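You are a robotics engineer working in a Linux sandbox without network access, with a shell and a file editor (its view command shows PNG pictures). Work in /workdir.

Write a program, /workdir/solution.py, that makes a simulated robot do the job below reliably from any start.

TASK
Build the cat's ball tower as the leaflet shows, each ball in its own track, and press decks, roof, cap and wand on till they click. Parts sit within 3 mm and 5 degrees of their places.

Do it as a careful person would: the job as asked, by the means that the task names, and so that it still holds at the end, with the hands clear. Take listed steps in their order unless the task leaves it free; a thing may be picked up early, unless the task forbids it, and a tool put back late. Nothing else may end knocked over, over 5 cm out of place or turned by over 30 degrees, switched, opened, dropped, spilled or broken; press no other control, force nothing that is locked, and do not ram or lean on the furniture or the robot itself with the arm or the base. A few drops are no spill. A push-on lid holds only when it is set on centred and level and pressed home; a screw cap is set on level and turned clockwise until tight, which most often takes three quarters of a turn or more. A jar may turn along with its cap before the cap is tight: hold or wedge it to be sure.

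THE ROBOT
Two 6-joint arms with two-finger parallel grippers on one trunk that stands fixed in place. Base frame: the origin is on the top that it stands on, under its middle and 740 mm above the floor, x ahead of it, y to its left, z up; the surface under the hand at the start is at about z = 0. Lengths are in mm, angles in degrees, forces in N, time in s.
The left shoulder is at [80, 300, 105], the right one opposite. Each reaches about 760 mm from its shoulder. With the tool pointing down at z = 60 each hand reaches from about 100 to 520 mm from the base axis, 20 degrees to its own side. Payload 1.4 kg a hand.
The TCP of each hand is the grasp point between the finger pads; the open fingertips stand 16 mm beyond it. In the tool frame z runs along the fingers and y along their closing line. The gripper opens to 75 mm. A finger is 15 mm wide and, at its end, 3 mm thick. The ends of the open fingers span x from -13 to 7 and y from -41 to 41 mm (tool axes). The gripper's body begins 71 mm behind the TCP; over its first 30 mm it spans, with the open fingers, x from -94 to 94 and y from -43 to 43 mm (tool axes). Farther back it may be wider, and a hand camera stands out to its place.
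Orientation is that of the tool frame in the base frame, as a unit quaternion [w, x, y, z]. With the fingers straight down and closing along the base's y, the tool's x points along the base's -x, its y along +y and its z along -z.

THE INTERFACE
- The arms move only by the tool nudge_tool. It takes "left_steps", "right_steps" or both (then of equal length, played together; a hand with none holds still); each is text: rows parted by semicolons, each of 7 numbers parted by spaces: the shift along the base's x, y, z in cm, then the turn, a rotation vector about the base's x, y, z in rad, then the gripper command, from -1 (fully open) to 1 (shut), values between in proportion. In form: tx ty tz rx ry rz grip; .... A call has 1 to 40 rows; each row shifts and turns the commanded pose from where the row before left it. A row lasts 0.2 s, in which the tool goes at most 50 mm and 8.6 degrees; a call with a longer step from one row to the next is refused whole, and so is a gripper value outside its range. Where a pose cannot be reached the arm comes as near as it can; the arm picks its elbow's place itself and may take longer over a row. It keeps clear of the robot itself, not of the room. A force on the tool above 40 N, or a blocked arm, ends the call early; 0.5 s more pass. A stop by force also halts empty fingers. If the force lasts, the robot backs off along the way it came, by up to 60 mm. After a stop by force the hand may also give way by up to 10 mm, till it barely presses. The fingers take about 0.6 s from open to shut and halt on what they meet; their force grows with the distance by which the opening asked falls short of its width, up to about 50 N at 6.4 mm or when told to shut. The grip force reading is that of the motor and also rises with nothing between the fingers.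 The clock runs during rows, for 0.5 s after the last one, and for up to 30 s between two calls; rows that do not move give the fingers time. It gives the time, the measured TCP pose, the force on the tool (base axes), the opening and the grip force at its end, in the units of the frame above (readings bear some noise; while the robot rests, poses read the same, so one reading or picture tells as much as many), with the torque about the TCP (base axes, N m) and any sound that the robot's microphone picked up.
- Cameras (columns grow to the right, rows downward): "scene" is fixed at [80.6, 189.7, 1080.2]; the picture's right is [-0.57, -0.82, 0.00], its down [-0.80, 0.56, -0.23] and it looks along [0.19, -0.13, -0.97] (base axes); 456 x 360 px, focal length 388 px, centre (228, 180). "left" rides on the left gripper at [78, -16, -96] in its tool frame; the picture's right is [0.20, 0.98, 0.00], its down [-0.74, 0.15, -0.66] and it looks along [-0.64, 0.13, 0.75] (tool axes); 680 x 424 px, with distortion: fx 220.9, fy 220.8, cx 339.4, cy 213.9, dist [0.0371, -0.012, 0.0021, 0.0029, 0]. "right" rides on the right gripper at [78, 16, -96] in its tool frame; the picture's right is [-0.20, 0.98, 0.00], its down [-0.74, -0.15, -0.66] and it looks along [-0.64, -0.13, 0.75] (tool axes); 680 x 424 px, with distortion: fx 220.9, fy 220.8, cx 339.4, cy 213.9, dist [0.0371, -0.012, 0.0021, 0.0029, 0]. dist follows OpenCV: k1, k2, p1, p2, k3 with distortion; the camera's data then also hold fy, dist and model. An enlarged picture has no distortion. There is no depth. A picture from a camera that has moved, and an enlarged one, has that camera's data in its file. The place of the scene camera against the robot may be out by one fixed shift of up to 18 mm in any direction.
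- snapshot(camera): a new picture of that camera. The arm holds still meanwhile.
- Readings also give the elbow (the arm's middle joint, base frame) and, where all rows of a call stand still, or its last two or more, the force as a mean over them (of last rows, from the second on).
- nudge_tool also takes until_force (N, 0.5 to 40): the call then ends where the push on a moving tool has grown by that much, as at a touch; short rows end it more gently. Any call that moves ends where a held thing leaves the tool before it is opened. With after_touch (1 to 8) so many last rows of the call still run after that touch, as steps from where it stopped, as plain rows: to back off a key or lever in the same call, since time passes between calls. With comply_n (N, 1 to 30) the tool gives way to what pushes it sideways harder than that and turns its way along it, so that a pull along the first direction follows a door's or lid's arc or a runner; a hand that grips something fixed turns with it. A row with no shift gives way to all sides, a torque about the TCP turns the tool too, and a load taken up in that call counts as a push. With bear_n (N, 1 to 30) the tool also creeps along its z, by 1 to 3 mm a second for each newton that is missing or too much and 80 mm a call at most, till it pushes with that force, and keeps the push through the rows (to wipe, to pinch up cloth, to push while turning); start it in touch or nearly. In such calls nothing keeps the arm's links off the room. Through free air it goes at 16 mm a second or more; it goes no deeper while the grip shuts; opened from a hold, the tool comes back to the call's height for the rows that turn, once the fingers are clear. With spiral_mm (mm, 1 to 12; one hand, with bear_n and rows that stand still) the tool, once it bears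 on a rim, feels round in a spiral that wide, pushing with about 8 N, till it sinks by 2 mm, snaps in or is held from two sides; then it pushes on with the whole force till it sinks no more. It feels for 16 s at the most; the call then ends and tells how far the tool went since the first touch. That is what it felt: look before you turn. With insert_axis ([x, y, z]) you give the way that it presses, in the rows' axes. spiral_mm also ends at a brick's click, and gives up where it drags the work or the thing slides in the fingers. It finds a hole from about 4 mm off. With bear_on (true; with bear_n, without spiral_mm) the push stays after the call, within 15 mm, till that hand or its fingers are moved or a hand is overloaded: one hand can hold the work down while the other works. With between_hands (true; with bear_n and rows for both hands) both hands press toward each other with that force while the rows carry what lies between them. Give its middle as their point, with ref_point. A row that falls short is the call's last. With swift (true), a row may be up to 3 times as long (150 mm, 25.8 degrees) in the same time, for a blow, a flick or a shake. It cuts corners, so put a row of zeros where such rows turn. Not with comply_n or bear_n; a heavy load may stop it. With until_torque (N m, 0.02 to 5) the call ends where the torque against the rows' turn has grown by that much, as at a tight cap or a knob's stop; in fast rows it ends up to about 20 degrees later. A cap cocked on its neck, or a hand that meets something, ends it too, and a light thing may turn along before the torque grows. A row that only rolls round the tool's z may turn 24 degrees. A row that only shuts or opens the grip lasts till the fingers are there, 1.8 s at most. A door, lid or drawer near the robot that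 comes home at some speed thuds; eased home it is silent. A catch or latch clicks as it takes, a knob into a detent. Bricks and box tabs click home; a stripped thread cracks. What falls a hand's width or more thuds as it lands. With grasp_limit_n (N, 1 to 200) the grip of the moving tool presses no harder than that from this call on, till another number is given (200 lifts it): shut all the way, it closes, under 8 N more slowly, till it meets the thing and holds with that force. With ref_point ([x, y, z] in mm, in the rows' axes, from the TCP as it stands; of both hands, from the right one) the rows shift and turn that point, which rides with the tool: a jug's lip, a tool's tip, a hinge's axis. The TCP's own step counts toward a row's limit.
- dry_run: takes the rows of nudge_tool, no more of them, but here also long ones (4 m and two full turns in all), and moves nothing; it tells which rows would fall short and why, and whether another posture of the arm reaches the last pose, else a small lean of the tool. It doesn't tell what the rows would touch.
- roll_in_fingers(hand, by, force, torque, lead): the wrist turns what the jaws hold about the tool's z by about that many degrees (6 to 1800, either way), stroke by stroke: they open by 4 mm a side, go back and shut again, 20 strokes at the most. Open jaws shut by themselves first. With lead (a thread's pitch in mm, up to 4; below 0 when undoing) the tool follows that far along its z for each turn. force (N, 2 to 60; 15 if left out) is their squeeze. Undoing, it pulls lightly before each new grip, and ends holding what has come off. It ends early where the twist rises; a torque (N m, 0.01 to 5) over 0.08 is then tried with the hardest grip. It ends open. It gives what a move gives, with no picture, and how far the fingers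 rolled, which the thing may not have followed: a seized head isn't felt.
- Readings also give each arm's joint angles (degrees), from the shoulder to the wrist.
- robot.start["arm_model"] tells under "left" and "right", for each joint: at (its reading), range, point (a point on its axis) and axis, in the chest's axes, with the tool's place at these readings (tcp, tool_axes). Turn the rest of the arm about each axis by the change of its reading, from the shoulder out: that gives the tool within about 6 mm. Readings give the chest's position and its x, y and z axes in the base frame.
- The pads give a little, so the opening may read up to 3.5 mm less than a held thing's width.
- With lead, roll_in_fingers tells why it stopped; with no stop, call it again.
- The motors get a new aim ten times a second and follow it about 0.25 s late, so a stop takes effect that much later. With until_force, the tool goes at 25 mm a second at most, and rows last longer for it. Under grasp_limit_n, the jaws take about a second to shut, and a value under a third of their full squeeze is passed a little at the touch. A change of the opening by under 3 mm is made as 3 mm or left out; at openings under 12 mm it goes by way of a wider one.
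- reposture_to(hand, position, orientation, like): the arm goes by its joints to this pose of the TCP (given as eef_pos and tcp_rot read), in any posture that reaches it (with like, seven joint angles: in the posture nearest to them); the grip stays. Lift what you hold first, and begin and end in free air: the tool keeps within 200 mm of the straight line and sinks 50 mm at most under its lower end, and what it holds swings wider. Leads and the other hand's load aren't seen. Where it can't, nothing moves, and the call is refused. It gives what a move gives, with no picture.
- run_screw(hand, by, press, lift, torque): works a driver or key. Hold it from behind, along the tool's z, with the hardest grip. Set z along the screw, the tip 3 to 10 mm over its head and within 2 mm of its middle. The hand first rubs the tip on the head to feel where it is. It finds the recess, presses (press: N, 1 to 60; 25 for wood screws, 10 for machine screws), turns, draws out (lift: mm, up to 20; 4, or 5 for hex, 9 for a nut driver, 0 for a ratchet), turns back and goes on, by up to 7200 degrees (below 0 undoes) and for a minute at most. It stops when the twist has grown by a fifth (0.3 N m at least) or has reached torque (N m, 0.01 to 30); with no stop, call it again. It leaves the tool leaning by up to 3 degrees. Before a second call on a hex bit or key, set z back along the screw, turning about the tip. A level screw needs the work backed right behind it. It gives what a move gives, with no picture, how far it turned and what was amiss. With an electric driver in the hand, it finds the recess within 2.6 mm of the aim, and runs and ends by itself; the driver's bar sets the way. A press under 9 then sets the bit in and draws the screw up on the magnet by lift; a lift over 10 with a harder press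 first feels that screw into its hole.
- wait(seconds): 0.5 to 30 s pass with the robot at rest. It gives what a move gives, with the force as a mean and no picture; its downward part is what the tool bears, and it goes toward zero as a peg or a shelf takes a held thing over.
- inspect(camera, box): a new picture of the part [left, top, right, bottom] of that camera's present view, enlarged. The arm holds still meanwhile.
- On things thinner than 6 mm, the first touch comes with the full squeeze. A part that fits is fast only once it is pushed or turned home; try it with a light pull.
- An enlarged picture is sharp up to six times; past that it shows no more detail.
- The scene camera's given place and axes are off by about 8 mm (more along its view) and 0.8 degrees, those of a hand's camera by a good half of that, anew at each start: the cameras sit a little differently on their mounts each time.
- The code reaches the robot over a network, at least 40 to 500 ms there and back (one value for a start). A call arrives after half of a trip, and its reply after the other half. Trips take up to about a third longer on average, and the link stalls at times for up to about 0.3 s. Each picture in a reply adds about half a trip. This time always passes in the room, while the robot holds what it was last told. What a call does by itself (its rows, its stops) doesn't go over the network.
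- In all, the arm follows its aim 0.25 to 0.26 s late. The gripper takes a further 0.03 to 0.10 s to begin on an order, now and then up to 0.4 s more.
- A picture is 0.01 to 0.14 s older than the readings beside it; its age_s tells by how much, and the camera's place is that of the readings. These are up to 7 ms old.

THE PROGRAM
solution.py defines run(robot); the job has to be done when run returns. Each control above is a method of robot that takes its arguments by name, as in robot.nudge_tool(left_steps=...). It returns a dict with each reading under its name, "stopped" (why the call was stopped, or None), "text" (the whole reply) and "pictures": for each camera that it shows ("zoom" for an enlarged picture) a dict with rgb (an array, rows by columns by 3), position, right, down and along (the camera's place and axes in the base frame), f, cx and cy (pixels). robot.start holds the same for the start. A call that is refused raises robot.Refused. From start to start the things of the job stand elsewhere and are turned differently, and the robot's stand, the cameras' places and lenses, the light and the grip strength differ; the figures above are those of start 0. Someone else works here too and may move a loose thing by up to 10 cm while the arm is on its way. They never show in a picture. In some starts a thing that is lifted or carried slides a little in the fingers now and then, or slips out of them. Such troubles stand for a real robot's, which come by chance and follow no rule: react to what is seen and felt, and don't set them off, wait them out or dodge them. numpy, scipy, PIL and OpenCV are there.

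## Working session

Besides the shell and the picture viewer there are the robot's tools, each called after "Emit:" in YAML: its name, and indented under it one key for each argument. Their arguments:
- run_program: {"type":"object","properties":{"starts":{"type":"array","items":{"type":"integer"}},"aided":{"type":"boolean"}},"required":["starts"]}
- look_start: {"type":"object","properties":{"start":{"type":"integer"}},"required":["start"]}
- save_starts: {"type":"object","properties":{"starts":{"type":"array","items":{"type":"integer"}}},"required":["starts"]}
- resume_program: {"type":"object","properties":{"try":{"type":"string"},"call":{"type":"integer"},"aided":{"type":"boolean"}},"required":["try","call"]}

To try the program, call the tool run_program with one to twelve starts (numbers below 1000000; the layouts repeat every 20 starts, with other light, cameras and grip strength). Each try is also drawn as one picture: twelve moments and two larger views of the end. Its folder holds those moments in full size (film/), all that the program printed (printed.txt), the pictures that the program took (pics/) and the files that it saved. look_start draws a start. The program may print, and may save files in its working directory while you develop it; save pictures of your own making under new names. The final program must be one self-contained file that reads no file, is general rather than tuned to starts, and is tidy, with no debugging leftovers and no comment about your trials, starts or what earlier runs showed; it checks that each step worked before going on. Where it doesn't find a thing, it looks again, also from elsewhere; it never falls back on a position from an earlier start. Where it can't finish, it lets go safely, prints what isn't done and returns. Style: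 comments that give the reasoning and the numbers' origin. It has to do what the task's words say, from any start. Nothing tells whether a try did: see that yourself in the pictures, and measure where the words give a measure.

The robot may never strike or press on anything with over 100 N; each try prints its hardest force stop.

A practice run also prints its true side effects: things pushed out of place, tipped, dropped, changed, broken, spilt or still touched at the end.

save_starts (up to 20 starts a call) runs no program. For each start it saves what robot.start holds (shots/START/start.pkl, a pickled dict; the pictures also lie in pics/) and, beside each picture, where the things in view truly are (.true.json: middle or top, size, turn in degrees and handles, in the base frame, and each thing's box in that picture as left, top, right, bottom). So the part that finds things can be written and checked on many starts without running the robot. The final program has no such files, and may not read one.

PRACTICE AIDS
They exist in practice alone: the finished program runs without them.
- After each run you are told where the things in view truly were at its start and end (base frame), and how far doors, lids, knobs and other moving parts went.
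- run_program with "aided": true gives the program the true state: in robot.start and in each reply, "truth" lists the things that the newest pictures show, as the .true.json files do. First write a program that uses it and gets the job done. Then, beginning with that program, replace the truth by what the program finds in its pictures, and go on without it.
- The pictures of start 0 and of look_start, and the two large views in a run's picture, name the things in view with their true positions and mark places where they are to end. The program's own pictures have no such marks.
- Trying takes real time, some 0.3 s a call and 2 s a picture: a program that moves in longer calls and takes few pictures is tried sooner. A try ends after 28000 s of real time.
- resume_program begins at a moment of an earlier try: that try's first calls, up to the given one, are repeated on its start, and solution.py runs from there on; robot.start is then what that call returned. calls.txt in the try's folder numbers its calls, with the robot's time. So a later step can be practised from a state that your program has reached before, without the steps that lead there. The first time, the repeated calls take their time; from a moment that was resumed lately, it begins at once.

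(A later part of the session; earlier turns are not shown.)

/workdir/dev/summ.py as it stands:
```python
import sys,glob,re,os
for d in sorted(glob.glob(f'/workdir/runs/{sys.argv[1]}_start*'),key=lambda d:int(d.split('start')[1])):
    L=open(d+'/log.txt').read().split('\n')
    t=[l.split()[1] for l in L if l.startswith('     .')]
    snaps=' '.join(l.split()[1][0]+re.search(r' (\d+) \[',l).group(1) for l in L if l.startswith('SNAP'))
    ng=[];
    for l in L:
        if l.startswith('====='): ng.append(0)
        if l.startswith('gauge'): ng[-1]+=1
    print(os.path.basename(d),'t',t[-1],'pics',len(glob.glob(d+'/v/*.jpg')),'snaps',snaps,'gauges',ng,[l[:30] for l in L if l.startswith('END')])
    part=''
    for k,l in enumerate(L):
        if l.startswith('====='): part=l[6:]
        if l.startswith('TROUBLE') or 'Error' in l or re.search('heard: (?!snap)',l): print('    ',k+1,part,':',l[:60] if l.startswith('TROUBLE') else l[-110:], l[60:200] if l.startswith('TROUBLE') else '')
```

```bash
cd /workdir; cp -r dev/src dev/src_v4; python3 dev/summ.py 023 | sed "s/\['END.*//"; for s in 44 40; do echo "--- $s"; grep -B13 "TROUBLE" runs/023_start$s/log.txt | sed 's/TRUE \[[0-9., -]*\] 0.0 tilt 0//' | cut -c1-160; done; echo; grep -B9 -A1 "TROUBLE" runs/023_start43/log.txt | grep -v '^     \.' | cut -c1-160
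```

```text
023_start40 t 679.3 pics 136 snaps w24 n24 r24 c16 w24 gauges [0, 4, 0, 4, 0, 3, 6, 3, 3, 4] 
     337 wand right 42 : TROUBLE the wand caught on the rim 
023_start43 t 663.0 pics 142 snaps w24 n24 r24 c16 w24 gauges [0, 3, 0, 3, 0, 3, 0, 3, 0, 3, 3] 
     224 catnip pot right 31 : TROUBLE the catnip pot is not where it was 
     282 cap right 31 : TROUBLE the fingers missed the cap 
023_start44 t 676.1 pics 164 snaps w28 n24 r24 c16 w20 gauges [0, 3, 0, 3, 0, 4, 5, 4, 7, 8] 
     370 wand right 48 : TROUBLE the wand caught on the rim 
023_start45 t 585.0 pics 126 snaps w24 n24 r24 c20 w20 gauges [0, 3, 0, 4, 0, 5, 4, 5, 3] 
023_start48 t 541.6 pics 121 snaps w24 n24 r24 c20 w20 gauges [0, 3, 0, 3, 0, 3, 4, 4, 4] 
023_start49 t 598.8 pics 130 snaps w24 n24 r24 c16 w20 gauges [0, 3, 0, 3, 0, 0, 4, 3, 4, 5] 
     185 roof right 23 : TROUBLE the roof is not where it was 
023_start51 t 546.4 pics 129 snaps w28 n24 r24 c20 w24 gauges [0, 3, 0, 3, 0, 0, 3, 3, 4, 4] 
     188 roof right 23 : TROUBLE the roof is not where it was 
023_start52 t 567.0 pics 132 snaps w24 n24 r28 c20 w20 gauges [0, 3, 0, 4, 0, 5, 5, 5, 5] 
023_start53 t 631.5 pics 124 snaps w24 n24 r24 c16 w20 gauges [0, 3, 0, 3, 0, 3, 3, 5, 3] 
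023_start54 t 695.8 pics 129 snaps w24 n24 r24 c20 w20 gauges [0, 4, 0, 3, 0, 3, 3, 4, 3] 
023_start55 t 551.6 pics 125 snaps w24 n24 r24 c16 w24 gauges [0, 3, 0, 3, 0, 4, 4, 6, 3] 
023_start58 t 535.0 pics 125 snaps w24 n24 r24 c28 w24 gauges [0, 4, 0, 3, 0, 3, 4, 3, 3] 
--- 44
   sight left wand [-0.3 -1.8 22.7] [-1.2 -2.5] 0.81 0.91 surprise [-0.6 -1.6  1.9] TRUE [366.0, 41.0] 232.0 tilt 0  [v138]
   fused [-0.7 -1.4 22.9]
gauge wand gap 11.36 miss 2.23 slant 0.6
     . 572.8 r 12 [355.3  41.  321.6] e [-0.4 -1.7  1.2] [0.2 0.2 0.1] F [ 0.9 -0.1  0.5] w 26.4 
   sight right wand [ 1.4  0.5 13.3] [ 0.3 -0.2] 0.98 0.94 surprise [-0.1 -0.1 -0.1] TRUE [368.0, 42.0] 224.0 tilt 0  [v139]
   sight left wand [ 0.6 -1.3 13.9] [-0.5 -0. ] 0.86 0.9 surprise [-0.8 -1.7  0.7] TRUE [367.0, 42.0] 224.0 tilt 0  [v140]
   fused [ 0.2 -0.9 14.2]
gauge wand gap 2.67 miss 0.74 slant 0.35
     . 575.8 r 5 [358.   44.  318.6] e [-2.  -3.8 11.4] [ 1.3 -0.7  0.1] F [-2.7 -5.1 -4.3] w 26.4 
     . 578.0 r 8 [356.2  42.9 318.3] e [ 0.3 -1.2 12.2] [ 1.8 -1.2 -0.2] F [ 0.  -0.7  1.8] w 26.4 
   sight right wand [ 4.5  4.1 10.9] [0.7 0. ] 0.97 0.94 surprise [-0.6 -0.6  0. ] TRUE [370.0, 45.0] 221.0 tilt 2  [v141]
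   sight left wand [ 4.3  3.6 11.6] [ 1.3 -2.1] 0.83 0.9 surprise [-0.1 -0.5  0.5] TRUE [370.0, 45.0] 221.0 tilt 2  [v142]
   fused [ 4.2  3.7 11.7]
TROUBLE the wand caught on the rim
--- 40
   sight left wand [-5.1 -3.4 18.4] [-1.1  0.7] 0.81 0.89 surprise [ 1.1 -2.5  0.2] TRUE [360.0, -42.0] 228.0 tilt 2  [v118]
   fused [-6.8 -1.6 19.5]
gauge wand gap 8.02 miss 4.62 slant 2.16
     . 581.8 r 12 [355.7 -44.2 324.9] e [-0.6  0.5 -1.8] [-0.   0.5 -0.4] F [-0.9 -1.1 -2.2] w 25.7 
   sight right wand [-0.2  0.1 16.9] [ 0.5 -0.4] 0.96 0.93 surprise [0.1 0.2 0. ] TRUE [363.0, -42.0] 228.0 tilt 0  [v119]
   sight left wand [ 0.4 -2.9 17.3] [-1.  -1.2] 0.83 0.9 surprise [ 0.7 -3.2  0.2] TRUE [363.0, -42.0] 228.0 tilt 0  [v120]
   fused [-1.4 -0.9 18.5]
gauge wand gap 6.97 miss 0.78 slant 0.23
     . 585.5 r 5 [359.1 -40.9 317.8] e [-4.4 -2.5  7.6] [ 0.9 -0.6 -0.3] F [-0.6  0.   2.1] w 25.7 
     . 587.9 r 8 [357.3 -42.3 318.6] e [-1.1  0.9  9.7] [ 1.3 -1.  -0.2] F [1.3 0.3 6. ] w 25.7 
   sight right wand [ 2.4  2.6 11.2] [ 2.8 -2.6] 0.94 0.92 surprise [-0.   0.2  0.1] TRUE [366.0, -39.0] 221.0 tilt 2  [v121]
   sight left wand [ 3.1  1.1 10.7] [ 1.7 -1.8] 0.83 0.89 surprise [ 1.2 -0.9 -0.4] TRUE [366.0, -39.0] 221.0 tilt 2  [v122]
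   fused [ 2.   2.3 11.5]
TROUBLE the wand caught on the rim

MARK 7 after call 189
===== catnip pot right 31
tower left [ 0.9  1.  -1.5] 0.15 0.91 TRUE [325.0, -99.0] 0.0 tilt 0 [v82]
see right catnip pot [ 250.6 -284.7    2.6] [13.8  5.5 -1.4] 4.09 0.79 TRUE [235.0, -282.0] 4.0 tilt 0 [v83]
grasp catnip pot tilt 31 azimuth -40.0 room 19.39 139
see right catnip pot [ 273.7 -281.8    6.4] [23.1  2.8  2.4] 7.29 0.37 TRUE [250.0, -373.0] 4.0 tilt 0 [v84]
TROUBLE the catnip pot is not where it was
--
see right cap [ 307.6 -272.7    7.3] [-13.7  24.8   3.3] 5.18 0.88 TRUE [306.0, -292.0] 4.0 tilt 0 [v106]
see right cap [ 309.  -275.2    1.4] [ 1.4 -2.5 -2.6] 4.81 0.92 TRUE [306.0, -292.0] 4.0 tilt 0 [v107]
see right cap [ 309.4 -275.2    4.5] [0.4 0.  0.5] 4.82 0.94 TRUE [306.0, -292.0] 4.0 tilt 0 [v108]
TROUBLE the fingers missed the cap
```

```bash
cd /workdir; sed -n '268,300p' runs/023_start43/log.txt | sed 's/TRUE \[[0-9., -]*\] 0.0 tilt 0//' | cut -c1-160
```

```text
     . 455.6 l 9 [235.4  48.6 318.8] e [ 0.2  0.6 -0.3] [ 0.1  0.3 -0.1] F [ 1.4 -2.1  3.8] w 75.0 
tower left [ 1.9 -3.8  5.5] 0.09 0.95  [v104]
     . 461.8 r 22 [ 303.7 -299.1  116.7] e [-2.6  1.6 -0.3] [ 0.3  0.4 -0.2] F [-1.   0.4 -1. ] w 75.0 
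see right cap [ 321.3 -297.5    4.5] [17.   2.4  0.5] 0.9 0.89 TRUE [306.0, -292.0] 4.0 tilt 0 [v105]
grasp cap tilt 31 azimuth 70.0 room 14.29 102
     . 468.9 r 27 [ 319.2 -303.1   90.7] e [-3.  -0.7 -5. ] [-0.2  1.5 -0.3] F [-0.1 -0.4 -1.8] w 75.0 
see right cap [ 307.6 -272.7    7.3] [-13.7  24.8   3.3] 5.18 0.88 TRUE [306.0, -292.0] 4.0 tilt 0 [v106]
     . 472.6 r 12 [ 307.1 -276.3   67.3] e [-1.6  1.1 -1.5] [0.4 0.2 0.1] F [-0.3 -0.7  0.2] w 75.0 
see right cap [ 309.  -275.2    1.4] [ 1.4 -2.5 -2.6] 4.81 0.92 TRUE [306.0, -292.0] 4.0 tilt 0 [v107]
     . 476.1 r 11 [ 308.2 -278.6   67. ] e [-1.3  1.5 -1.4] [0.4 0.3 0. ] F [ 0.1 -1.3  1.1] w 75.0 
see right cap [ 309.4 -275.2    4.5] [0.4 0.  0.5] 4.82 0.94 TRUE [306.0, -292.0] 4.0 tilt 0 [v108]
     . 478.8 r 2 [ 308.2 -278.6   66.6] e [-1.3  1.5 -1.4] [0.4 0.3 0. ] F [ 0.  -1.1 -0.2] w 57.0 
     . 481.7 r 11 [ 308.7 -278.9   29.4] e [-1.   1.6 -0.9] [0.3 0.2 0. ] F [ 0.5 -0.5  0.4] w 57.0 
     . 483.3 r 2 [ 309.1 -278.1   29.7] e [-0.6  2.4 -0.6] [0.5 0.  0. ] F [ 0.6  0.3 -0.5] w 0.0 
TROUBLE the fingers missed the cap
     . 484.7 r 2 [ 309.1 -278.2   29.7] e [-0.6  2.3 -0.6] [0.5 0.  0. ] F [1.  0.4 0. ] w 20.0 
     . 487.5 r 10 [ 309.  -277.9   74.7] e [-1.   1.8 -1.1] [0.3 0.  0.1] F [-0.2 -0.1 -0.3] w 20.0 
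     . 489.1 r 2 [ 309.  -277.7   74.8] e [-1.  2. -1.] [0.3 0.  0.2] F [-1.6 -0.3  0.4] w 75.0 
     . 494.9 l 25 [274.  261.5 163.4] e [ 1.2 -1.2 -1.1] [-0.1  0.3  0.1] F [ 1.  -0.9  0.5] w 75.0 
     . 502.2 r 30 [ 273.6 -262.9  167.1] e [1.3 1.  0.9] [0.4 0.1 0.6] F [ 0.9 -0.4  1.6] w 75.0 
mount right [ 11.1   2.6 -10.1] 0.03
scan right cap [ 317.9 -308.8    4. ] 0.92 -> [ 317.9 -308.8    3.2] 0.46 0.88 TRUE [302.0, -304.0] 4.0 tilt 0 [v112]
===== cap right 31
     . 509.2 l 24 [236.8  45.6 316.2] e [-0.5  1.  -2.9] [ 0.4  0.6 -0.2] F [ 0.3 -0.1  0.5] w 75.0 
tower left [-1.   0.2 -0.2] 0.13 0.94  [v113]
     . 513.4 r 12 [ 315.4 -309.1  114.9] e [-2.7  1.2 -1.4] [ 0.2  0.5 -0.1] F [-0.7  0.3 -0.6] w 75.0 
see right cap [ 316.8 -308.9    3. ] [-0.6 -0.2 -1. ] 0.71 0.89 TRUE [302.0, -304.0] 4.0 tilt 0 [v114]
grasp cap tilt 31 azimuth 40.0 room 11.72 89
     . 518.6 r 18 [ 312.3 -313.4   94.6] e [-2.  -0.4 -0.5] [-0.3  0.7 -0.4] F [0.1 0.5 0.1] w 75.0 
see right cap [ 312.7 -291.3    4.1] [-4.1 17.6  0.1] 2.88 0.93 TRUE [302.0, -304.0] 4.0 tilt 0 [v115]
     . 522.1 r 11 [ 309.2 -293.9   66.7] e [-1.3  1.4 -1.4] [0.4 0.6 0. ] F [ 0.3 -0.3 -0.3] w 75.0 
see right cap [ 313.6 -293.9    3.3] [ 0.9 -2.6 -0.7] 2.65 0.91 TRUE [302.0, -304.0] 4.0 tilt 0 [v116]
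     . 524.1 r 2 [ 309.3 -294.2   67.4] e [-1.2  1.1 -1.4] [ 0.4  0.6 -0.1] F [ 0.1  0.  -0.6] w 58.0 
```

```bash
cd /workdir && wc -l dev/src/*.py && grep -n "mount" runs/023_start43/log.txt | head -30
```

```text
   66 dev/src/0_head.py
  122 dev/src/1_parts.py
  333 dev/src/2_vision.py
  343 dev/src/3_arm.py
  194 dev/src/4_table.py
  455 dev/src/5_job.py
   67 dev/src/9_dbg.py
 1580 total
1:mount left [-1.8  2.5 -4.3] 0.21
2:mount right [ 11.    2.6 -10. ] 0.03
4:mount left [-1.8  2.5 -4.2] 0.21
12:mount right [ 11.1   2.6 -10. ] 0.02
21:mount right [ 11.1   2.6 -10.1] 0.03
50:mount right [ 11.1   2.6 -10.1] 0.03
87:mount right [ 11.1   2.6 -10.2] 0.04
153:mount right [ 11.1   2.6 -10.2] 0.04
228:mount right [ 11.1   2.6 -10.1] 0.03
288:mount right [ 11.1   2.6 -10.1] 0.03
```

```bash
cd /workdir && cat dev/src/0_head.py dev/src/1_parts.py dev/src/2_vision.py
```

```text
"""Builds the cat's ball tower in the order of its leaflet.

The arms are soft and their readings lie up to 16 mm and 6 degrees from the truth, so every
grasp and every fit is steered by pictures. All parts are solids of revolution: a model of
their edges, fitted to one picture, gives place and axis. While one hand carries a part, the
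other hand's camera watches part and tower from the side and measures the one against the other.

Lengths are in mm, forces in N, angles in degrees unless they are rotation vectors (rad).
"""
import cv2
import numpy as np
from scipy.spatial.transform import Rotation

UP = np.array([0.0, 0.0, 1.0])
ZERO = np.zeros(3)


class Trouble(Exception):
    """A step did not work; it may be tried again."""


# ---------------------------------------------------------------- geometry

def unit(v):
    return v / np.linalg.norm(v, axis=-1, keepdims=True)


def length(v):
    return float(np.linalg.norm(v))


def turn(rotvec):
    return Rotation.from_rotvec(rotvec).as_matrix()


def rotvec(matrix):
    return Rotation.from_matrix(matrix).as_rotvec()


def swing(a, b):
    """Rotation vector of the shortest turn from direction a to direction b."""
    c = np.cross(a, b)
    s = length(c)
    return c * (np.arctan2(s, a @ b) / s) if s > 1e-9 else ZERO


def frame(axis):
    """Axes of a round thing whose own z points along axis."""
    return turn(swing(UP, axis))


def slant(axis, other=UP):
    return np.degrees(length(swing(other, axis)))


def at_height(p, z):
    return np.array([p[0], p[1], z], float)


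def heading(azimuth):
    return np.array([np.cos(np.radians(azimuth)), np.sin(np.radians(azimuth)), 0.0])


def stance(azimuth, tilt):
    """Tool axes with a level closing line and fingers tilted from straight down toward azimuth."""
    return Rotation.from_euler('ZY', [azimuth, -tilt], degrees=True).as_matrix() @ np.diag([-1.0, 1, -1])
# ---------------------------------------------------------------- the parts

class Solid:
    """A solid of revolution about z, from the corners (r, z) of one or more cross-sections."""
    CELL = 0.25

    def __init__(self, sections, ball=None):
        self.sections = [np.array(s, float) for s in sections]
        self.ball = ball                                  # (radius, height of its middle)
        self.radius, self.height = np.vstack(self.sections).max(0) if sections else (0, 0)
        grid = np.zeros((int(self.height / self.CELL) + 15, int(self.radius / self.CELL) + 5), np.uint8)
        for corners in self.sections:
            cv2.fillPoly(grid, [np.round(corners / self.CELL + [0, 10]).astype(np.int32)], 1)
        # Shaved by one cell, so that a face does not hide its own edge.
        self.grid = cv2.erode(grid, np.ones((3, 3), np.uint8))

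    def hides(self, points, eye):
        """Which points does it hide from the eye? Both are given in its own frame."""
        steps = np.arange(1.0, 260, 1.5)                  # finer than the 3 mm walls
        q = points[:, None] + steps[:, None] * unit(eye - points)[:, None]
        row = np.clip(q[..., 2] / self.CELL + 10.5, 0, self.grid.shape[0] - 1).astype(int)
        col = np.minimum(np.hypot(q[..., 0], q[..., 1]) / self.CELL + 0.5, self.grid.shape[1] - 1)
        return self.grid[row, col.astype(int)].any(1)

    def edges(self, eye, spacing):
        """Points and tangents on its creases and side outlines, in its own frame."""
        points, tangents = [], []
        bearing, away = np.arctan2(eye[1], eye[0]), np.hypot(eye[0], eye[1])
        for corners in self.sections:
            for (r, z), (r2, z2) in zip(corners, np.roll(corners, -1, 0)):
                if r > 1:
                    count = int(np.clip(2 * np.pi * r / spacing, 16, 120))
                    t = bearing + np.linspace(0, 2 * np.pi, count, endpoint=False)
                    points.append(np.c_[r * np.cos(t), r * np.sin(t), np.full(count, z)])
                    tangents.append(np.c_[-np.sin(t), np.cos(t), np.zeros(count)])
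                if 1 < r == r2 < away and z2 - z > 3:
                    zs = np.linspace(z + 1, z2 - 1, int(np.clip((z2 - z) / spacing, 2, 30)))
                    for t in bearing + np.array([-1, 1]) * np.arccos(r / away):
                        points.append(np.outer(zs, UP) + [r * np.cos(t), r * np.sin(t), 0])
                        tangents.append(np.tile(UP, (len(zs), 1)))
        if self.ball:
            r, z = self.ball
            sight = z * UP - eye
            a = unit(np.cross(UP, sight))
            b = np.cross(unit(sight), a)
            k = min(r / length(sight), 0.9)
            t = np.linspace(0, 2 * np.pi, 60, endpoint=False)[:, None]
            points.append(z * UP - k * k * sight + r * np.sqrt(1 - k * k) * (np.cos(t) * a + np.sin(t) * b))
            tangents.append(np.cos(t) * b - np.sin(t) * a)
        return np.vstack(points), np.vstack(tangents)


def sphere(r, z):
    return [(r * np.cos(t), z + r * np.sin(t)) for t in np.linspace(-np.pi / 2, np.pi / 2, 13)]


class Part:
    """What is known of a part beforehand. Heights count from its underside (a ball's middle).

    section, ball  its edges, measured in close-ups and scaled by its overall size
    hull           convex pieces of rings (r, z) that hold it
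    patch          the pieces that show in its colour
    rest, seat     its height on the tray, and in the finished tower
    lead           how far it overlaps the part below when seated
    hold, width    where the fingers take it, and the opening that they then read
    pad            the point between the fingers (tool frame) that goes on the hold
    tilt           the least tilt of the hand for that grasp
    squeeze        the limit of the grip force
    """

    def __init__(self, name, colour, section, hull, rest, seat, lead=0, hold=0, width=0, tilt=15,
                 pad=(0, 0, 8), squeeze=200, patch=None, ball=None, clicks=True):
        self.name, self.colour, self.hull, self.patch = name, colour, hull, patch or hull
        self.solid = Solid([section] if section else [], ball)
        self.rest, self.seat, self.lead, self.clicks = rest, seat, lead, clicks
        self.hold, self.width, self.tilt, self.squeeze = hold, width, tilt, squeeze
        self.pad = np.array(pad, float)
        self.radius, self.top = np.vstack(hull).max(0)
        self.bottom = np.vstack(hull)[:, 1].min()
        self.is_ball = not section
        self.is_wide = self.radius > 50


def deck(name, colour, radius, sole=0, **more):
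    """Foot and decks: a rim, the 39 mm track, a plateau, the hub and its peg."""
    inner = radius - 41.7
    section = [(0, -sole), (radius - 1.3, -sole), (radius, 1.3 - sole), (radius, 16.8), (radius - 2.9, 16.8),
               (radius - 2.9, 5.8), (inner, 5.8), (inner, 11.8), (inner - 1.8, 14), (25.3, 14), (25.3, 46),
               (16.8, 46), (16.8, 56), (14.9, 58), (0, 58)]
    hull = [[(radius, 0), (radius, 16.8)], [(25.3, 0), (25.3, 46)], [(16.8, 46), (16.8, 56), (14.9, 58)]]
    return Part(name, colour, section, hull, lead=12, hold=31, width=50.5, **more)


def ball(colour, carrier):
    part = Part(colour + ' ball', colour, None, [sphere(17.5, 0)], rest=21.5, seat=carrier.seat + 22.3,
                hold=2, width=33, squeeze=20, ball=(17.5, 0), clicks=False)
    part.track = carrier.radius - 22.3                    # radius of the middle of its track
    return part


FOOT = deck('foot', 'teal', 110, sole=2, rest=2, seat=2)  # a deck on a 2 mm sole
WIDE = deck('wide deck', 'orange', 95, rest=4, seat=48)
NARROW = deck('narrow deck', 'green', 80, rest=4, seat=94)
ROOF = Part('roof', 'teal',
            [(0, 0), (64.2, 0), (65, 0.8), (65, 4), (25.8, 16), (25.8, 39), (25, 40), (21.5, 40), (20.5, 39), (20.5, 17), (0, 17)],
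            [[(65, 0), (65, 4), (26, 16)], [(26, 16), (26, 39), (25, 40)]],
            rest=4, seat=140, lead=12, hold=30, width=50.5)
POT = Part('catnip pot', None, [(0, 0), (18.8, 0), (20, 1.2), (20, 48), (17.2, 48), (17.2, 34), (0, 34)],
           [[(20, 0), (20, 48)]], rest=4, seat=157, lead=23, hold=38, width=39, squeeze=25, clicks=False)
CAP = Part('cap', 'purple',
           [(0, 0), (15.4, 0), (16.4, 1), (16.4, 7), (20.9, 7), (20.9, 16), (20, 17), (7.9, 17), (7.9, 23),
            (4.9, 23), (4.9, 8), (0, 8)],
           [[(17, 0), (17, 7)], [(21, 7), (21, 16), (20, 17)], [(8, 17), (8, 23)]],
           rest=4, seat=198, lead=7, hold=18, width=40)
# The broad fingers cannot close on the wand's sleeve without meeting its ball, so they take the ball.
WAND = Part('wand', 'pink', [(0, 0), (3.9, 0), (3.9, 11.5), (7.9, 11.5), (7.9, 30), (3.9, 34), (0, 34)],
            [[(3.7, 0), (3.7, 11.5)], [(8, 11.5), (8, 30), (3.3, 34)], [(3.3, 34), (3.3, 81)], sphere(14, 94)],
            patch=[sphere(14, 94)], ball=(13.8, 94), rest=5, seat=209.5, lead=11.5,
            hold=94, width=24.5, pad=(-2, 0, 3), tilt=36)

# The leaflet's steps 2 to 10; step 1 is the foot, which stands ready.
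STEPS = [ball('red', FOOT), WIDE, ball('blue', WIDE), NARROW, ball('yellow', NARROW), ROOF, POT, CAP, WAND]
# ---------------------------------------------------------------- seeing

# Hue range and least saturation once the picture is balanced; the table's saturation stays under 0.3.
COLOURS = {'teal': (168, 208, 0.36), 'orange': (12, 38, 0.5), 'green': (80, 125, 0.38),
           'purple': (245, 305, 0.22), 'pink': (315, 355, 0.24), 'red': (350, 372, 0.5),
           'blue': (211, 240, 0.42), 'yellow': (40, 64, 0.48)}
TABLE_TINT = np.array([-0.13, 0, -0.12])                  # log of its red and blue over green in white light


class View:
    """A picture with its camera."""

    def __init__(self, picture, gains=(1, 1, 1)):
        self.picture, self.gains = picture, gains  #DBG
        self.eye = np.array(picture['position'], float)
        self.axes = turn(rotvec(np.array([picture['right'], picture['down'], picture['along']]).T))
        self.f = float(picture['f'])
        self.K = np.array([[self.f, 0, picture['cx']], [0, picture.get('fy', self.f), picture['cy']], [0, 0, 1.0]])
        self.dist = np.array(picture.get('dist', np.zeros(5)), float)
        self.soft = cv2.GaussianBlur(picture['rgb'].astype(np.float32) * np.float32(gains), (0, 0), 1.0)
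        self.hsv = cv2.cvtColor(self.soft / 255, cv2.COLOR_RGB2HSV)
        self.h, self.w = self.soft.shape[:2]

    def project(self, points):
        c = (np.atleast_2d(points) - self.eye) @ self.axes
        # What lies beside or behind the camera is sent just off the picture.
        c[:, 2] = np.maximum(c[:, 2], 0.45 * np.hypot(c[:, 0], c[:, 1]) + 1e-3)
        return cv2.projectPoints(c, ZERO, ZERO, self.K, self.dist)[0].reshape(-1, 2) - 0.5

    def rays(self, pixels):
        xy = cv2.undistortPoints(np.float64(pixels).reshape(-1, 1, 2) + 0.5, self.K, self.dist).reshape(-1, 2)
        return unit(np.c_[xy, np.ones(len(xy))] @ self.axes.T)

    def on_plane(self, pixels, z):
        rays = self.rays(pixels)
        return self.eye + rays * ((z - self.eye[2]) / np.minimum(rays[:, 2], -1e-3))[:, None]

    def within(self, pixels):
        return (pixels > 4).all(1) & (pixels < [self.w - 5, self.h - 5]).all(1)

    def sample(self, pixels):
        pixels = pixels.astype(np.float32)
        return cv2.remap(self.soft, pixels[..., 0], pixels[..., 1], cv2.INTER_LINEAR, borderMode=cv2.BORDER_REPLICATE)

    def plan(self, middle, reach, step):
        """The level square round middle as if seen from above: its points, colours, and which are in view."""
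        offsets = np.mgrid[-reach:reach:step, -reach:reach:step, :1].transpose(1, 2, 3, 0)[:, :, 0]
        pixels = self.project((middle + offsets).reshape(-1, 3))
        shape = offsets.shape[:2]
        return middle + offsets, self.sample(pixels.reshape(*shape, 2)) + 1, self.within(pixels).reshape(shape)

    def mask(self, colour):
        hue, sat, val = cv2.split(self.hsv)
        low, high, least = COLOURS[colour]
        mask = ((hue - low) % 360 < high - low) & (sat > least) & (sat * val > 0.05)
        return cv2.morphologyEx(mask.astype(np.uint8), cv2.MORPH_OPEN, np.ones((3, 3), np.uint8))

    def draw(self, pieces, p, axis):
        mask = np.zeros((self.h, self.w), np.uint8)
        for piece in pieces:
            pixels = np.clip(self.project(ring_points([piece], p, axis)), -5000, 5000)
            cv2.fillConvexPoly(mask, cv2.convexHull(np.round(pixels).astype(np.int32)), 1)
        return mask


def ring_points(pieces, p, axis):
    t = np.linspace(0, 2 * np.pi, 36, endpoint=False)
    rings = [np.c_[r * np.cos(t), r * np.sin(t), np.full(len(t), z)] for piece in pieces for r, z in piece]
    return p + np.vstack(rings) @ frame(axis).T


def contours(mask):
    found = cv2.findContours(mask, cv2.RETR_EXTERNAL, cv2.CHAIN_APPROX_NONE)[0]
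    return [c[:, 0] for c in found if len(c) > 20]


def white_balance(picture):
    """Gains that give the table its true tint. Of the pale things at its level it is the greenest."""
    view = View(picture)
    pixels = np.mgrid[0:view.w:4, 0:view.h:4].reshape(2, -1).T
    rgb = view.soft[pixels[:, 1], pixels[:, 0]] + 1
    x, y, _ = view.on_plane(pixels, 0).T
    pale = (x > 0) & (x < 700) & (abs(y) < 650) & (rgb[:, 1] > 70) & (rgb.min(1) > 0.55 * rgb.max(1))
    if pale.sum() < 100:
        return np.ones(3)
    tint = np.log(rgb[pale] / rgb[pale][:, 1:2])
    table = np.median(tint[tint[:, 0] <= np.percentile(tint[:, 0], 25)], 0)
    for _ in range(4):
        gap = np.linalg.norm(tint - table, axis=1)
        table = np.median(tint[gap <= max(0.06, gap.min())], 0)
    return np.exp(np.clip(TABLE_TINT - table, -0.2, 0.2))


class Fit:
    """Place and axis of a thing; share tells how much of the model the picture bears out."""

    def __init__(self, p, axis, share=0.0):
        self.p, self.axis, self.share = p, axis, share

    def raised(self, height):
        return Fit(self.p + height * self.axis, self.axis, self.share)


def share(fit):
    return fit.share


PHI = np.radians(np.arange(0, 360, 3.0))


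def outline_gap(pieces, eye, rays):
    """By how much each ray misses a solid (negative: cuts it), the normal and the point there.

    Seen along a ray, each convex piece is the hull of its rings; the gap to a hull is the
    largest gap to any of its tangent planes.
    """
    a = unit(np.cross(UP, rays) + [1e-9, 0, 0])
    b = np.cross(rays, a)
    nz = np.outer(b[:, 2], np.sin(PHI))
    nr = np.sqrt(1 - nz ** 2)
    reach = np.outer(a @ eye, np.cos(PHI)) + np.outer(b @ eye, np.sin(PHI))
    rows = np.arange(len(rays))
    gap, phi, ring = np.full(len(rays), np.inf), np.zeros(len(rays)), np.zeros((len(rays), 2))
    for piece in map(np.array, pieces):
        support = np.array([r * nr + z * nz for r, z in piece])
        gaps = reach - support.max(0)
        j = gaps.argmax(1)
        nearer = gaps[rows, j] < gap
        gap[nearer], phi[nearer] = gaps[rows, j][nearer], PHI[j][nearer]
        ring[nearer] = piece[support[:, rows, j].argmax(0)][nearer]
    normal = np.cos(phi)[:, None] * a + np.sin(phi)[:, None] * b
    touch = np.c_[ring[:, :1] * unit(normal[:, :2] + 1e-9), ring[:, 1]]
    return gap, normal, eye + ((touch - eye) * rays).sum(1)[:, None] * rays


def fit_outline(view, pieces, mask, guess, slack, lean):
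    """Coarse fit of a solid to the outline of a colour mask; slack (mm) and lean (rad) rate the guess."""
    p, axis = guess.p, guess.axis
    lines = contours(mask)
    if not lines:
        return Fit(p, axis)
    pixels = np.vstack(lines).astype(float)
    along = np.vstack([np.roll(c, -4, 0) - np.roll(c, 4, 0) for c in lines]) + 1e-6
    keep = np.flatnonzero(view.within(pixels))
    step = 1 + len(keep) // 350
    keep = keep[::step]
    if len(keep) < 12:
        return Fit(p, axis)
    normal = unit(np.c_[-along[keep, 1], along[keep, 0]])
    rays = view.rays(pixels[keep] + 0.3 * normal)
    outward = unit(view.rays(pixels[keep] + 1.3 * normal) - rays)
    prior = np.diag(1 / np.array([slack] * 3 + [lean] * 2) ** 2)
    fine = max(0.5, 1.1 * length(p - view.eye) / view.f)
    # The reach of each point shrinks step by step, so that fingers and other things drop out.
    for scale in np.r_[np.geomspace(max(0.5 * slack, fine), fine, 10), fine, fine]:
        R = frame(axis)
        gap, n, touch = outline_gap(pieces, (view.eye - p) @ R, rays @ R)
        n, touch = n @ R.T, touch @ R.T
        agree = (n * outward).sum(1) > 0.8
        weight = agree * np.maximum(0, 1 - (gap / (3 * scale)) ** 2) ** 2
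        weight *= 40 / max(weight.sum(), 40) / scale ** 2
        J = np.c_[n, np.cross(touch, n)[:, :2]]
        off = np.r_[p - guess.p, swing(guess.axis, axis)[:2]]
        move = np.linalg.solve(J.T @ (weight[:, None] * J) + prior, J.T @ (weight * gap) - prior @ off)
        p, axis = p + move[:3], turn([move[3], move[4], 0]) @ axis
    expected = sum(view.within(c).sum() for c in contours(view.draw(pieces, p, axis)))
    return Fit(p, axis, (agree & (abs(gap) < 2 * fine)).sum() * step / max(expected, 30))


def edge_peaks(view, pixels, normal, reach):
    """Along each normal: the offsets (px) of colour steps, and how clear each is (0 to 1)."""
    s = np.arange(-reach - 1.5, reach + 1.6, 0.5)
    side = np.c_[-normal[:, 1], normal[:, 0]]
    colours = np.mean([view.sample((pixels + k * side)[:, None] + s[:, None] * normal[:, None]) for k in (-2, 0, 2)], 0)
    slope = np.linalg.norm(colours[:, 2:] - colours[:, :-2], axis=2)
    before, here, after = slope[:, :-2], slope[:, 1:-1], slope[:, 2:]
    offset = s[2:-2] + 0.25 * np.clip((before - after) / np.minimum(before + after - 2 * here, -1e-6), -1, 1)
    # Grain makes steps of under 1 % a pixel; from 6 % on a step counts in full.
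    contrast = here / (np.linalg.norm(colours[:, 2:-2], axis=2) + 40)
    return offset, ((here > before) & (here >= after)) * np.clip((contrast - 0.01) / 0.05, 0, 1)


def visible_edges(view, solid, p, axis, others):
    R = frame(axis)
    eye = (view.eye - p) @ R
    points, tangents = solid.edges(eye, 6 * length(eye) / view.f)
    keep = view.within(view.project(p + points @ R.T))
    keep[keep] = ~solid.hides(points[keep], eye)
    points, tangents = p + points[keep] @ R.T, tangents[keep] @ R.T
    for other, fit in others:
        R = frame(fit.axis)
        keep = ~other.hides((points - fit.p) @ R, (view.eye - fit.p) @ R)
        points, tangents = points[keep], tangents[keep]
    return points, tangents


def fit_edges(view, solid, guess, slack=4.0, lean=0.06, others=()):
    """Fine fit of all visible edges, from a guess within about 2 mm; others may hide some."""
    p, axis = guess.p, guess.axis
    prior = np.diag(1 / np.array([slack] * 3 + [lean] * 2) ** 2)
    wide = np.clip(2 * view.f / length(p - view.eye), 2, 12)
    for widths in (np.geomspace(wide, wide / 2, 5), np.geomspace(wide / 2, 1, 6), np.ones(5)):
        points, tangents = visible_edges(view, solid, p, axis, others)
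        if len(points) < 15:
            return Fit(p, axis)
        pixels = view.project(points)
        along = unit(view.project(points + 0.2 * tangents) - pixels + 1e-9)
        normal = np.c_[-along[:, 1], along[:, 0]]
        n = np.stack([((view.project(points + 0.1 * e) - pixels) * normal).sum(1) / 0.1 for e in np.eye(3)], 1)
        J = np.c_[n, np.cross(points - p, n)[:, :2]]
        offset, clear = edge_peaks(view, pixels, normal, 3 * widths[0])
        off = np.r_[p - guess.p, swing(guess.axis, axis)[:2]]
        move = np.zeros(5)
        for width in widths:
            # Each point is shared out among the steps near it, or to none.
            match = clear * np.exp(-0.5 * ((offset - (J @ move)[:, None]) / width) ** 2)
            match /= match.sum(1, keepdims=True) + 0.3
            weight = match.sum(1)
            k = 40 / max(weight.sum(), 40) / (0.6 * width) ** 2
            move = np.linalg.solve(k * J.T @ (weight[:, None] * J) + prior, k * J.T @ (match * offset).sum(1) - prior @ off)
        p, axis = p + move[:3], turn([move[3], move[4], 0]) @ axis
    DBG.edges(view, pixels, weight > 0.3)  #DBG
    return Fit(p, axis, float(np.mean(weight > 0.3)))


def match_patch(view, pieces, mask, guess, reach):
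    """The guess, slid across the picture by up to reach (mm) to where its outline suits the mask best."""
    shrink = 4
    drawn = view.draw(pieces, guess.p, guess.axis)
    if drawn.sum() < 30:
        return guess
    middle = guess.p + guess.axis * np.vstack(pieces)[:, 1].mean()
    depth = max((middle - view.eye) @ view.axes[:, 2], 40)
    pad = int(np.clip(reach * view.f / depth / shrink, 1, 60))

    def small(image):
        return cv2.resize(image.astype(np.float32), None, fx=1 / shrink, fy=1 / shrink, interpolation=cv2.INTER_AREA)
    inside = small(drawn)
    band = max(1, int(0.15 * np.sqrt(inside.sum())))
    template = 2 * inside - cv2.dilate(inside, np.ones((2 * band + 1,) * 2, np.uint8))
    score = cv2.matchTemplate(np.pad(small(mask), pad), template, cv2.TM_CCORR)
    dv, du = np.mgrid[-pad:pad + 1, -pad:pad + 1]
    best = np.argmax(score * (1 - 0.08 * np.hypot(du, dv) / pad))
    shift = view.axes[:, :2] @ [du.flat[best], dv.flat[best]] * shrink * depth / view.f
    return Fit(guess.p + shift, guess.axis)


def spot_pot(view, guess, reach, step):
    """Coarse fits of the pot near a guess. White on a pale tray, it has no colour of its own,
    but from any side its rim is a pale ring round a darker inside."""
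    points, rgb, seen = view.plan(guess.raised(POT.top).p, reach + 25, step)
    pale = np.log(rgb.min(2)) * seen
    light = np.log(cv2.blur(rgb.max(2), (3, 3)))

    def at(image, offset):
        shift = np.c_[np.eye(2), -offset[1::-1] / step]
        return cv2.warpAffine(image.astype(np.float32), shift, image.shape[::-1], borderMode=cv2.BORDER_REPLICATE)
    # An error of 15 mm in the camera's height changes the ring's size by 8 %. The rim is at least
    # 30 % lighter than the inside; more does not count, so that the ring has to be whole.
    scales = np.array([0.92, 1, 1.08])
    scores = np.array([np.mean([np.clip(at(pale, 18.6 * scale * way) - at(light, 14.5 * scale * way), -0.3, 0.3) / 0.3
                                for way in map(heading, range(0, 360, 20))], 0) for scale in scales])
    scores = np.array([cv2.blur(score, (3, 3)) for score in scores])
    best = scores.max(0)
    peaks = np.argwhere((best > 0.2) & (best == cv2.dilate(best, np.ones((int(20 / step),) * 2, np.uint8))))
    fits = [Fit(view.eye + (points[i, j] - view.eye) / scales[scores[:, i, j].argmax()], guess.axis, best[i, j]) for i, j in peaks]
    return sorted((fit.raised(-POT.top) for fit in fits), key=share, reverse=True)[:3]


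def fit_part(view, part, guess, slack, lean, others=(), close=()):
    """Fits a part that lies within about twice slack of the guess: by its colour, then by its edges.

    close are further guesses, good enough to start on the edges at once.
    """
    lean = 1e-4 if part.is_ball else lean
    if part is POT:
        coarse = spot_pot(view, guess, 2 * slack, 1)
    else:
        mask = view.mask(part.colour)
        # Only the outline of a wide part tells its axis.
        coarse = [fit_outline(view, part.patch, mask, start, min(slack, 10), lean if part.is_wide else 1e-3)
                  for start in (guess, match_patch(view, part.patch, mask, guess, 2 * slack))]
    starts = list(close) + [fit for fit in coarse if fit.share > max(0.15, 0.8 * max(map(share, coarse)))]
    if part is WAND:
        # A finger may hide its ball; its black pin and sleeve also tell where it is.
        starts.append(match_patch(view, WAND.hull[:2], view.hsv[..., 2] < 0.25, guess, 2 * slack))
    if not starts:
        return Fit(guess.p, guess.axis)
    fine = max((fit_edges(view, part.solid, start, lean=lean, others=others) for start in starts), key=share)
    return fit_edges(view, part.solid, fine, lean=lean, others=others)


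def spot(view, part, z):
    """The likeliest places where a picture may show a part upright at height z, as coarse fits."""
    if part is POT:
        ahead = at_height(view.eye + 200 * unit(view.axes[:, 2] * [1, 1, 0]), z)
        return [fit for fit in spot_pot(view, Fit(ahead, UP), 350, 1.5) if fit.share > 0.45 and on_table(fit.p)]
    mask = cv2.morphologyEx(view.mask(part.colour), cv2.MORPH_CLOSE, np.ones((3, 3), np.uint8))
    _, labels, stats, middles = cv2.connectedComponentsWithStats(mask)
    level = np.vstack(part.patch)[:, 1]
    level = 15 if part.is_wide else level.mean()
    found = []
    for k in np.argsort(-stats[1:, cv2.CC_STAT_AREA])[:25] + 1:
        area = stats[k, cv2.CC_STAT_AREA]
        p = view.on_plane(middles[k], z + level)[0] - level * UP
        if area < 20 or not on_table(p):
            continue
        expected = view.draw(part.patch, p, UP).sum()
        if not 0.3 * expected < area < 1.8 * expected:
            continue
        fit = fit_outline(view, part.patch, (labels == k).astype(np.uint8), Fit(p, UP), 8 + 0.3 * part.radius, 0.02)
        # A thing of another size fits only at another height.
        allowed = 12 + 0.06 * length(p - view.eye)
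        fit.share *= np.exp(-0.5 * ((fit.p[2] - z) / allowed) ** 2)
        middle = view.on_plane(view.project(fit.p + level * UP), z + level)[0]
        if fit.share > 0.25 and on_table(middle):
            found.append(Fit(at_height(middle, z), UP, fit.share))
    return sorted(found, key=share, reverse=True)[:3]


def on_table(p):
    return 60 < p[0] < 620 and abs(p[1]) < 680


def tray_rim(view, p):
    """Points within 70 mm of p where the beige tray borders on the green table."""
    points, rgb, seen = view.plan(at_height(p, 8), 70, 3)
    pale = seen & (rgb.min(2) > 0.6 * rgb.max(2)) & (rgb[..., 1] > 45)
    redness = np.log(rgb[..., 0] / rgb[..., 1])
    square = np.ones((3, 3), np.uint8)
    table, tray = (cv2.morphologyEx((pale & kind).astype(np.uint8), cv2.MORPH_OPEN, square)
                   for kind in (redness < -0.08, redness > -0.04))
    return points[(tray & cv2.dilate(table, square, iterations=2)) > 0]
```

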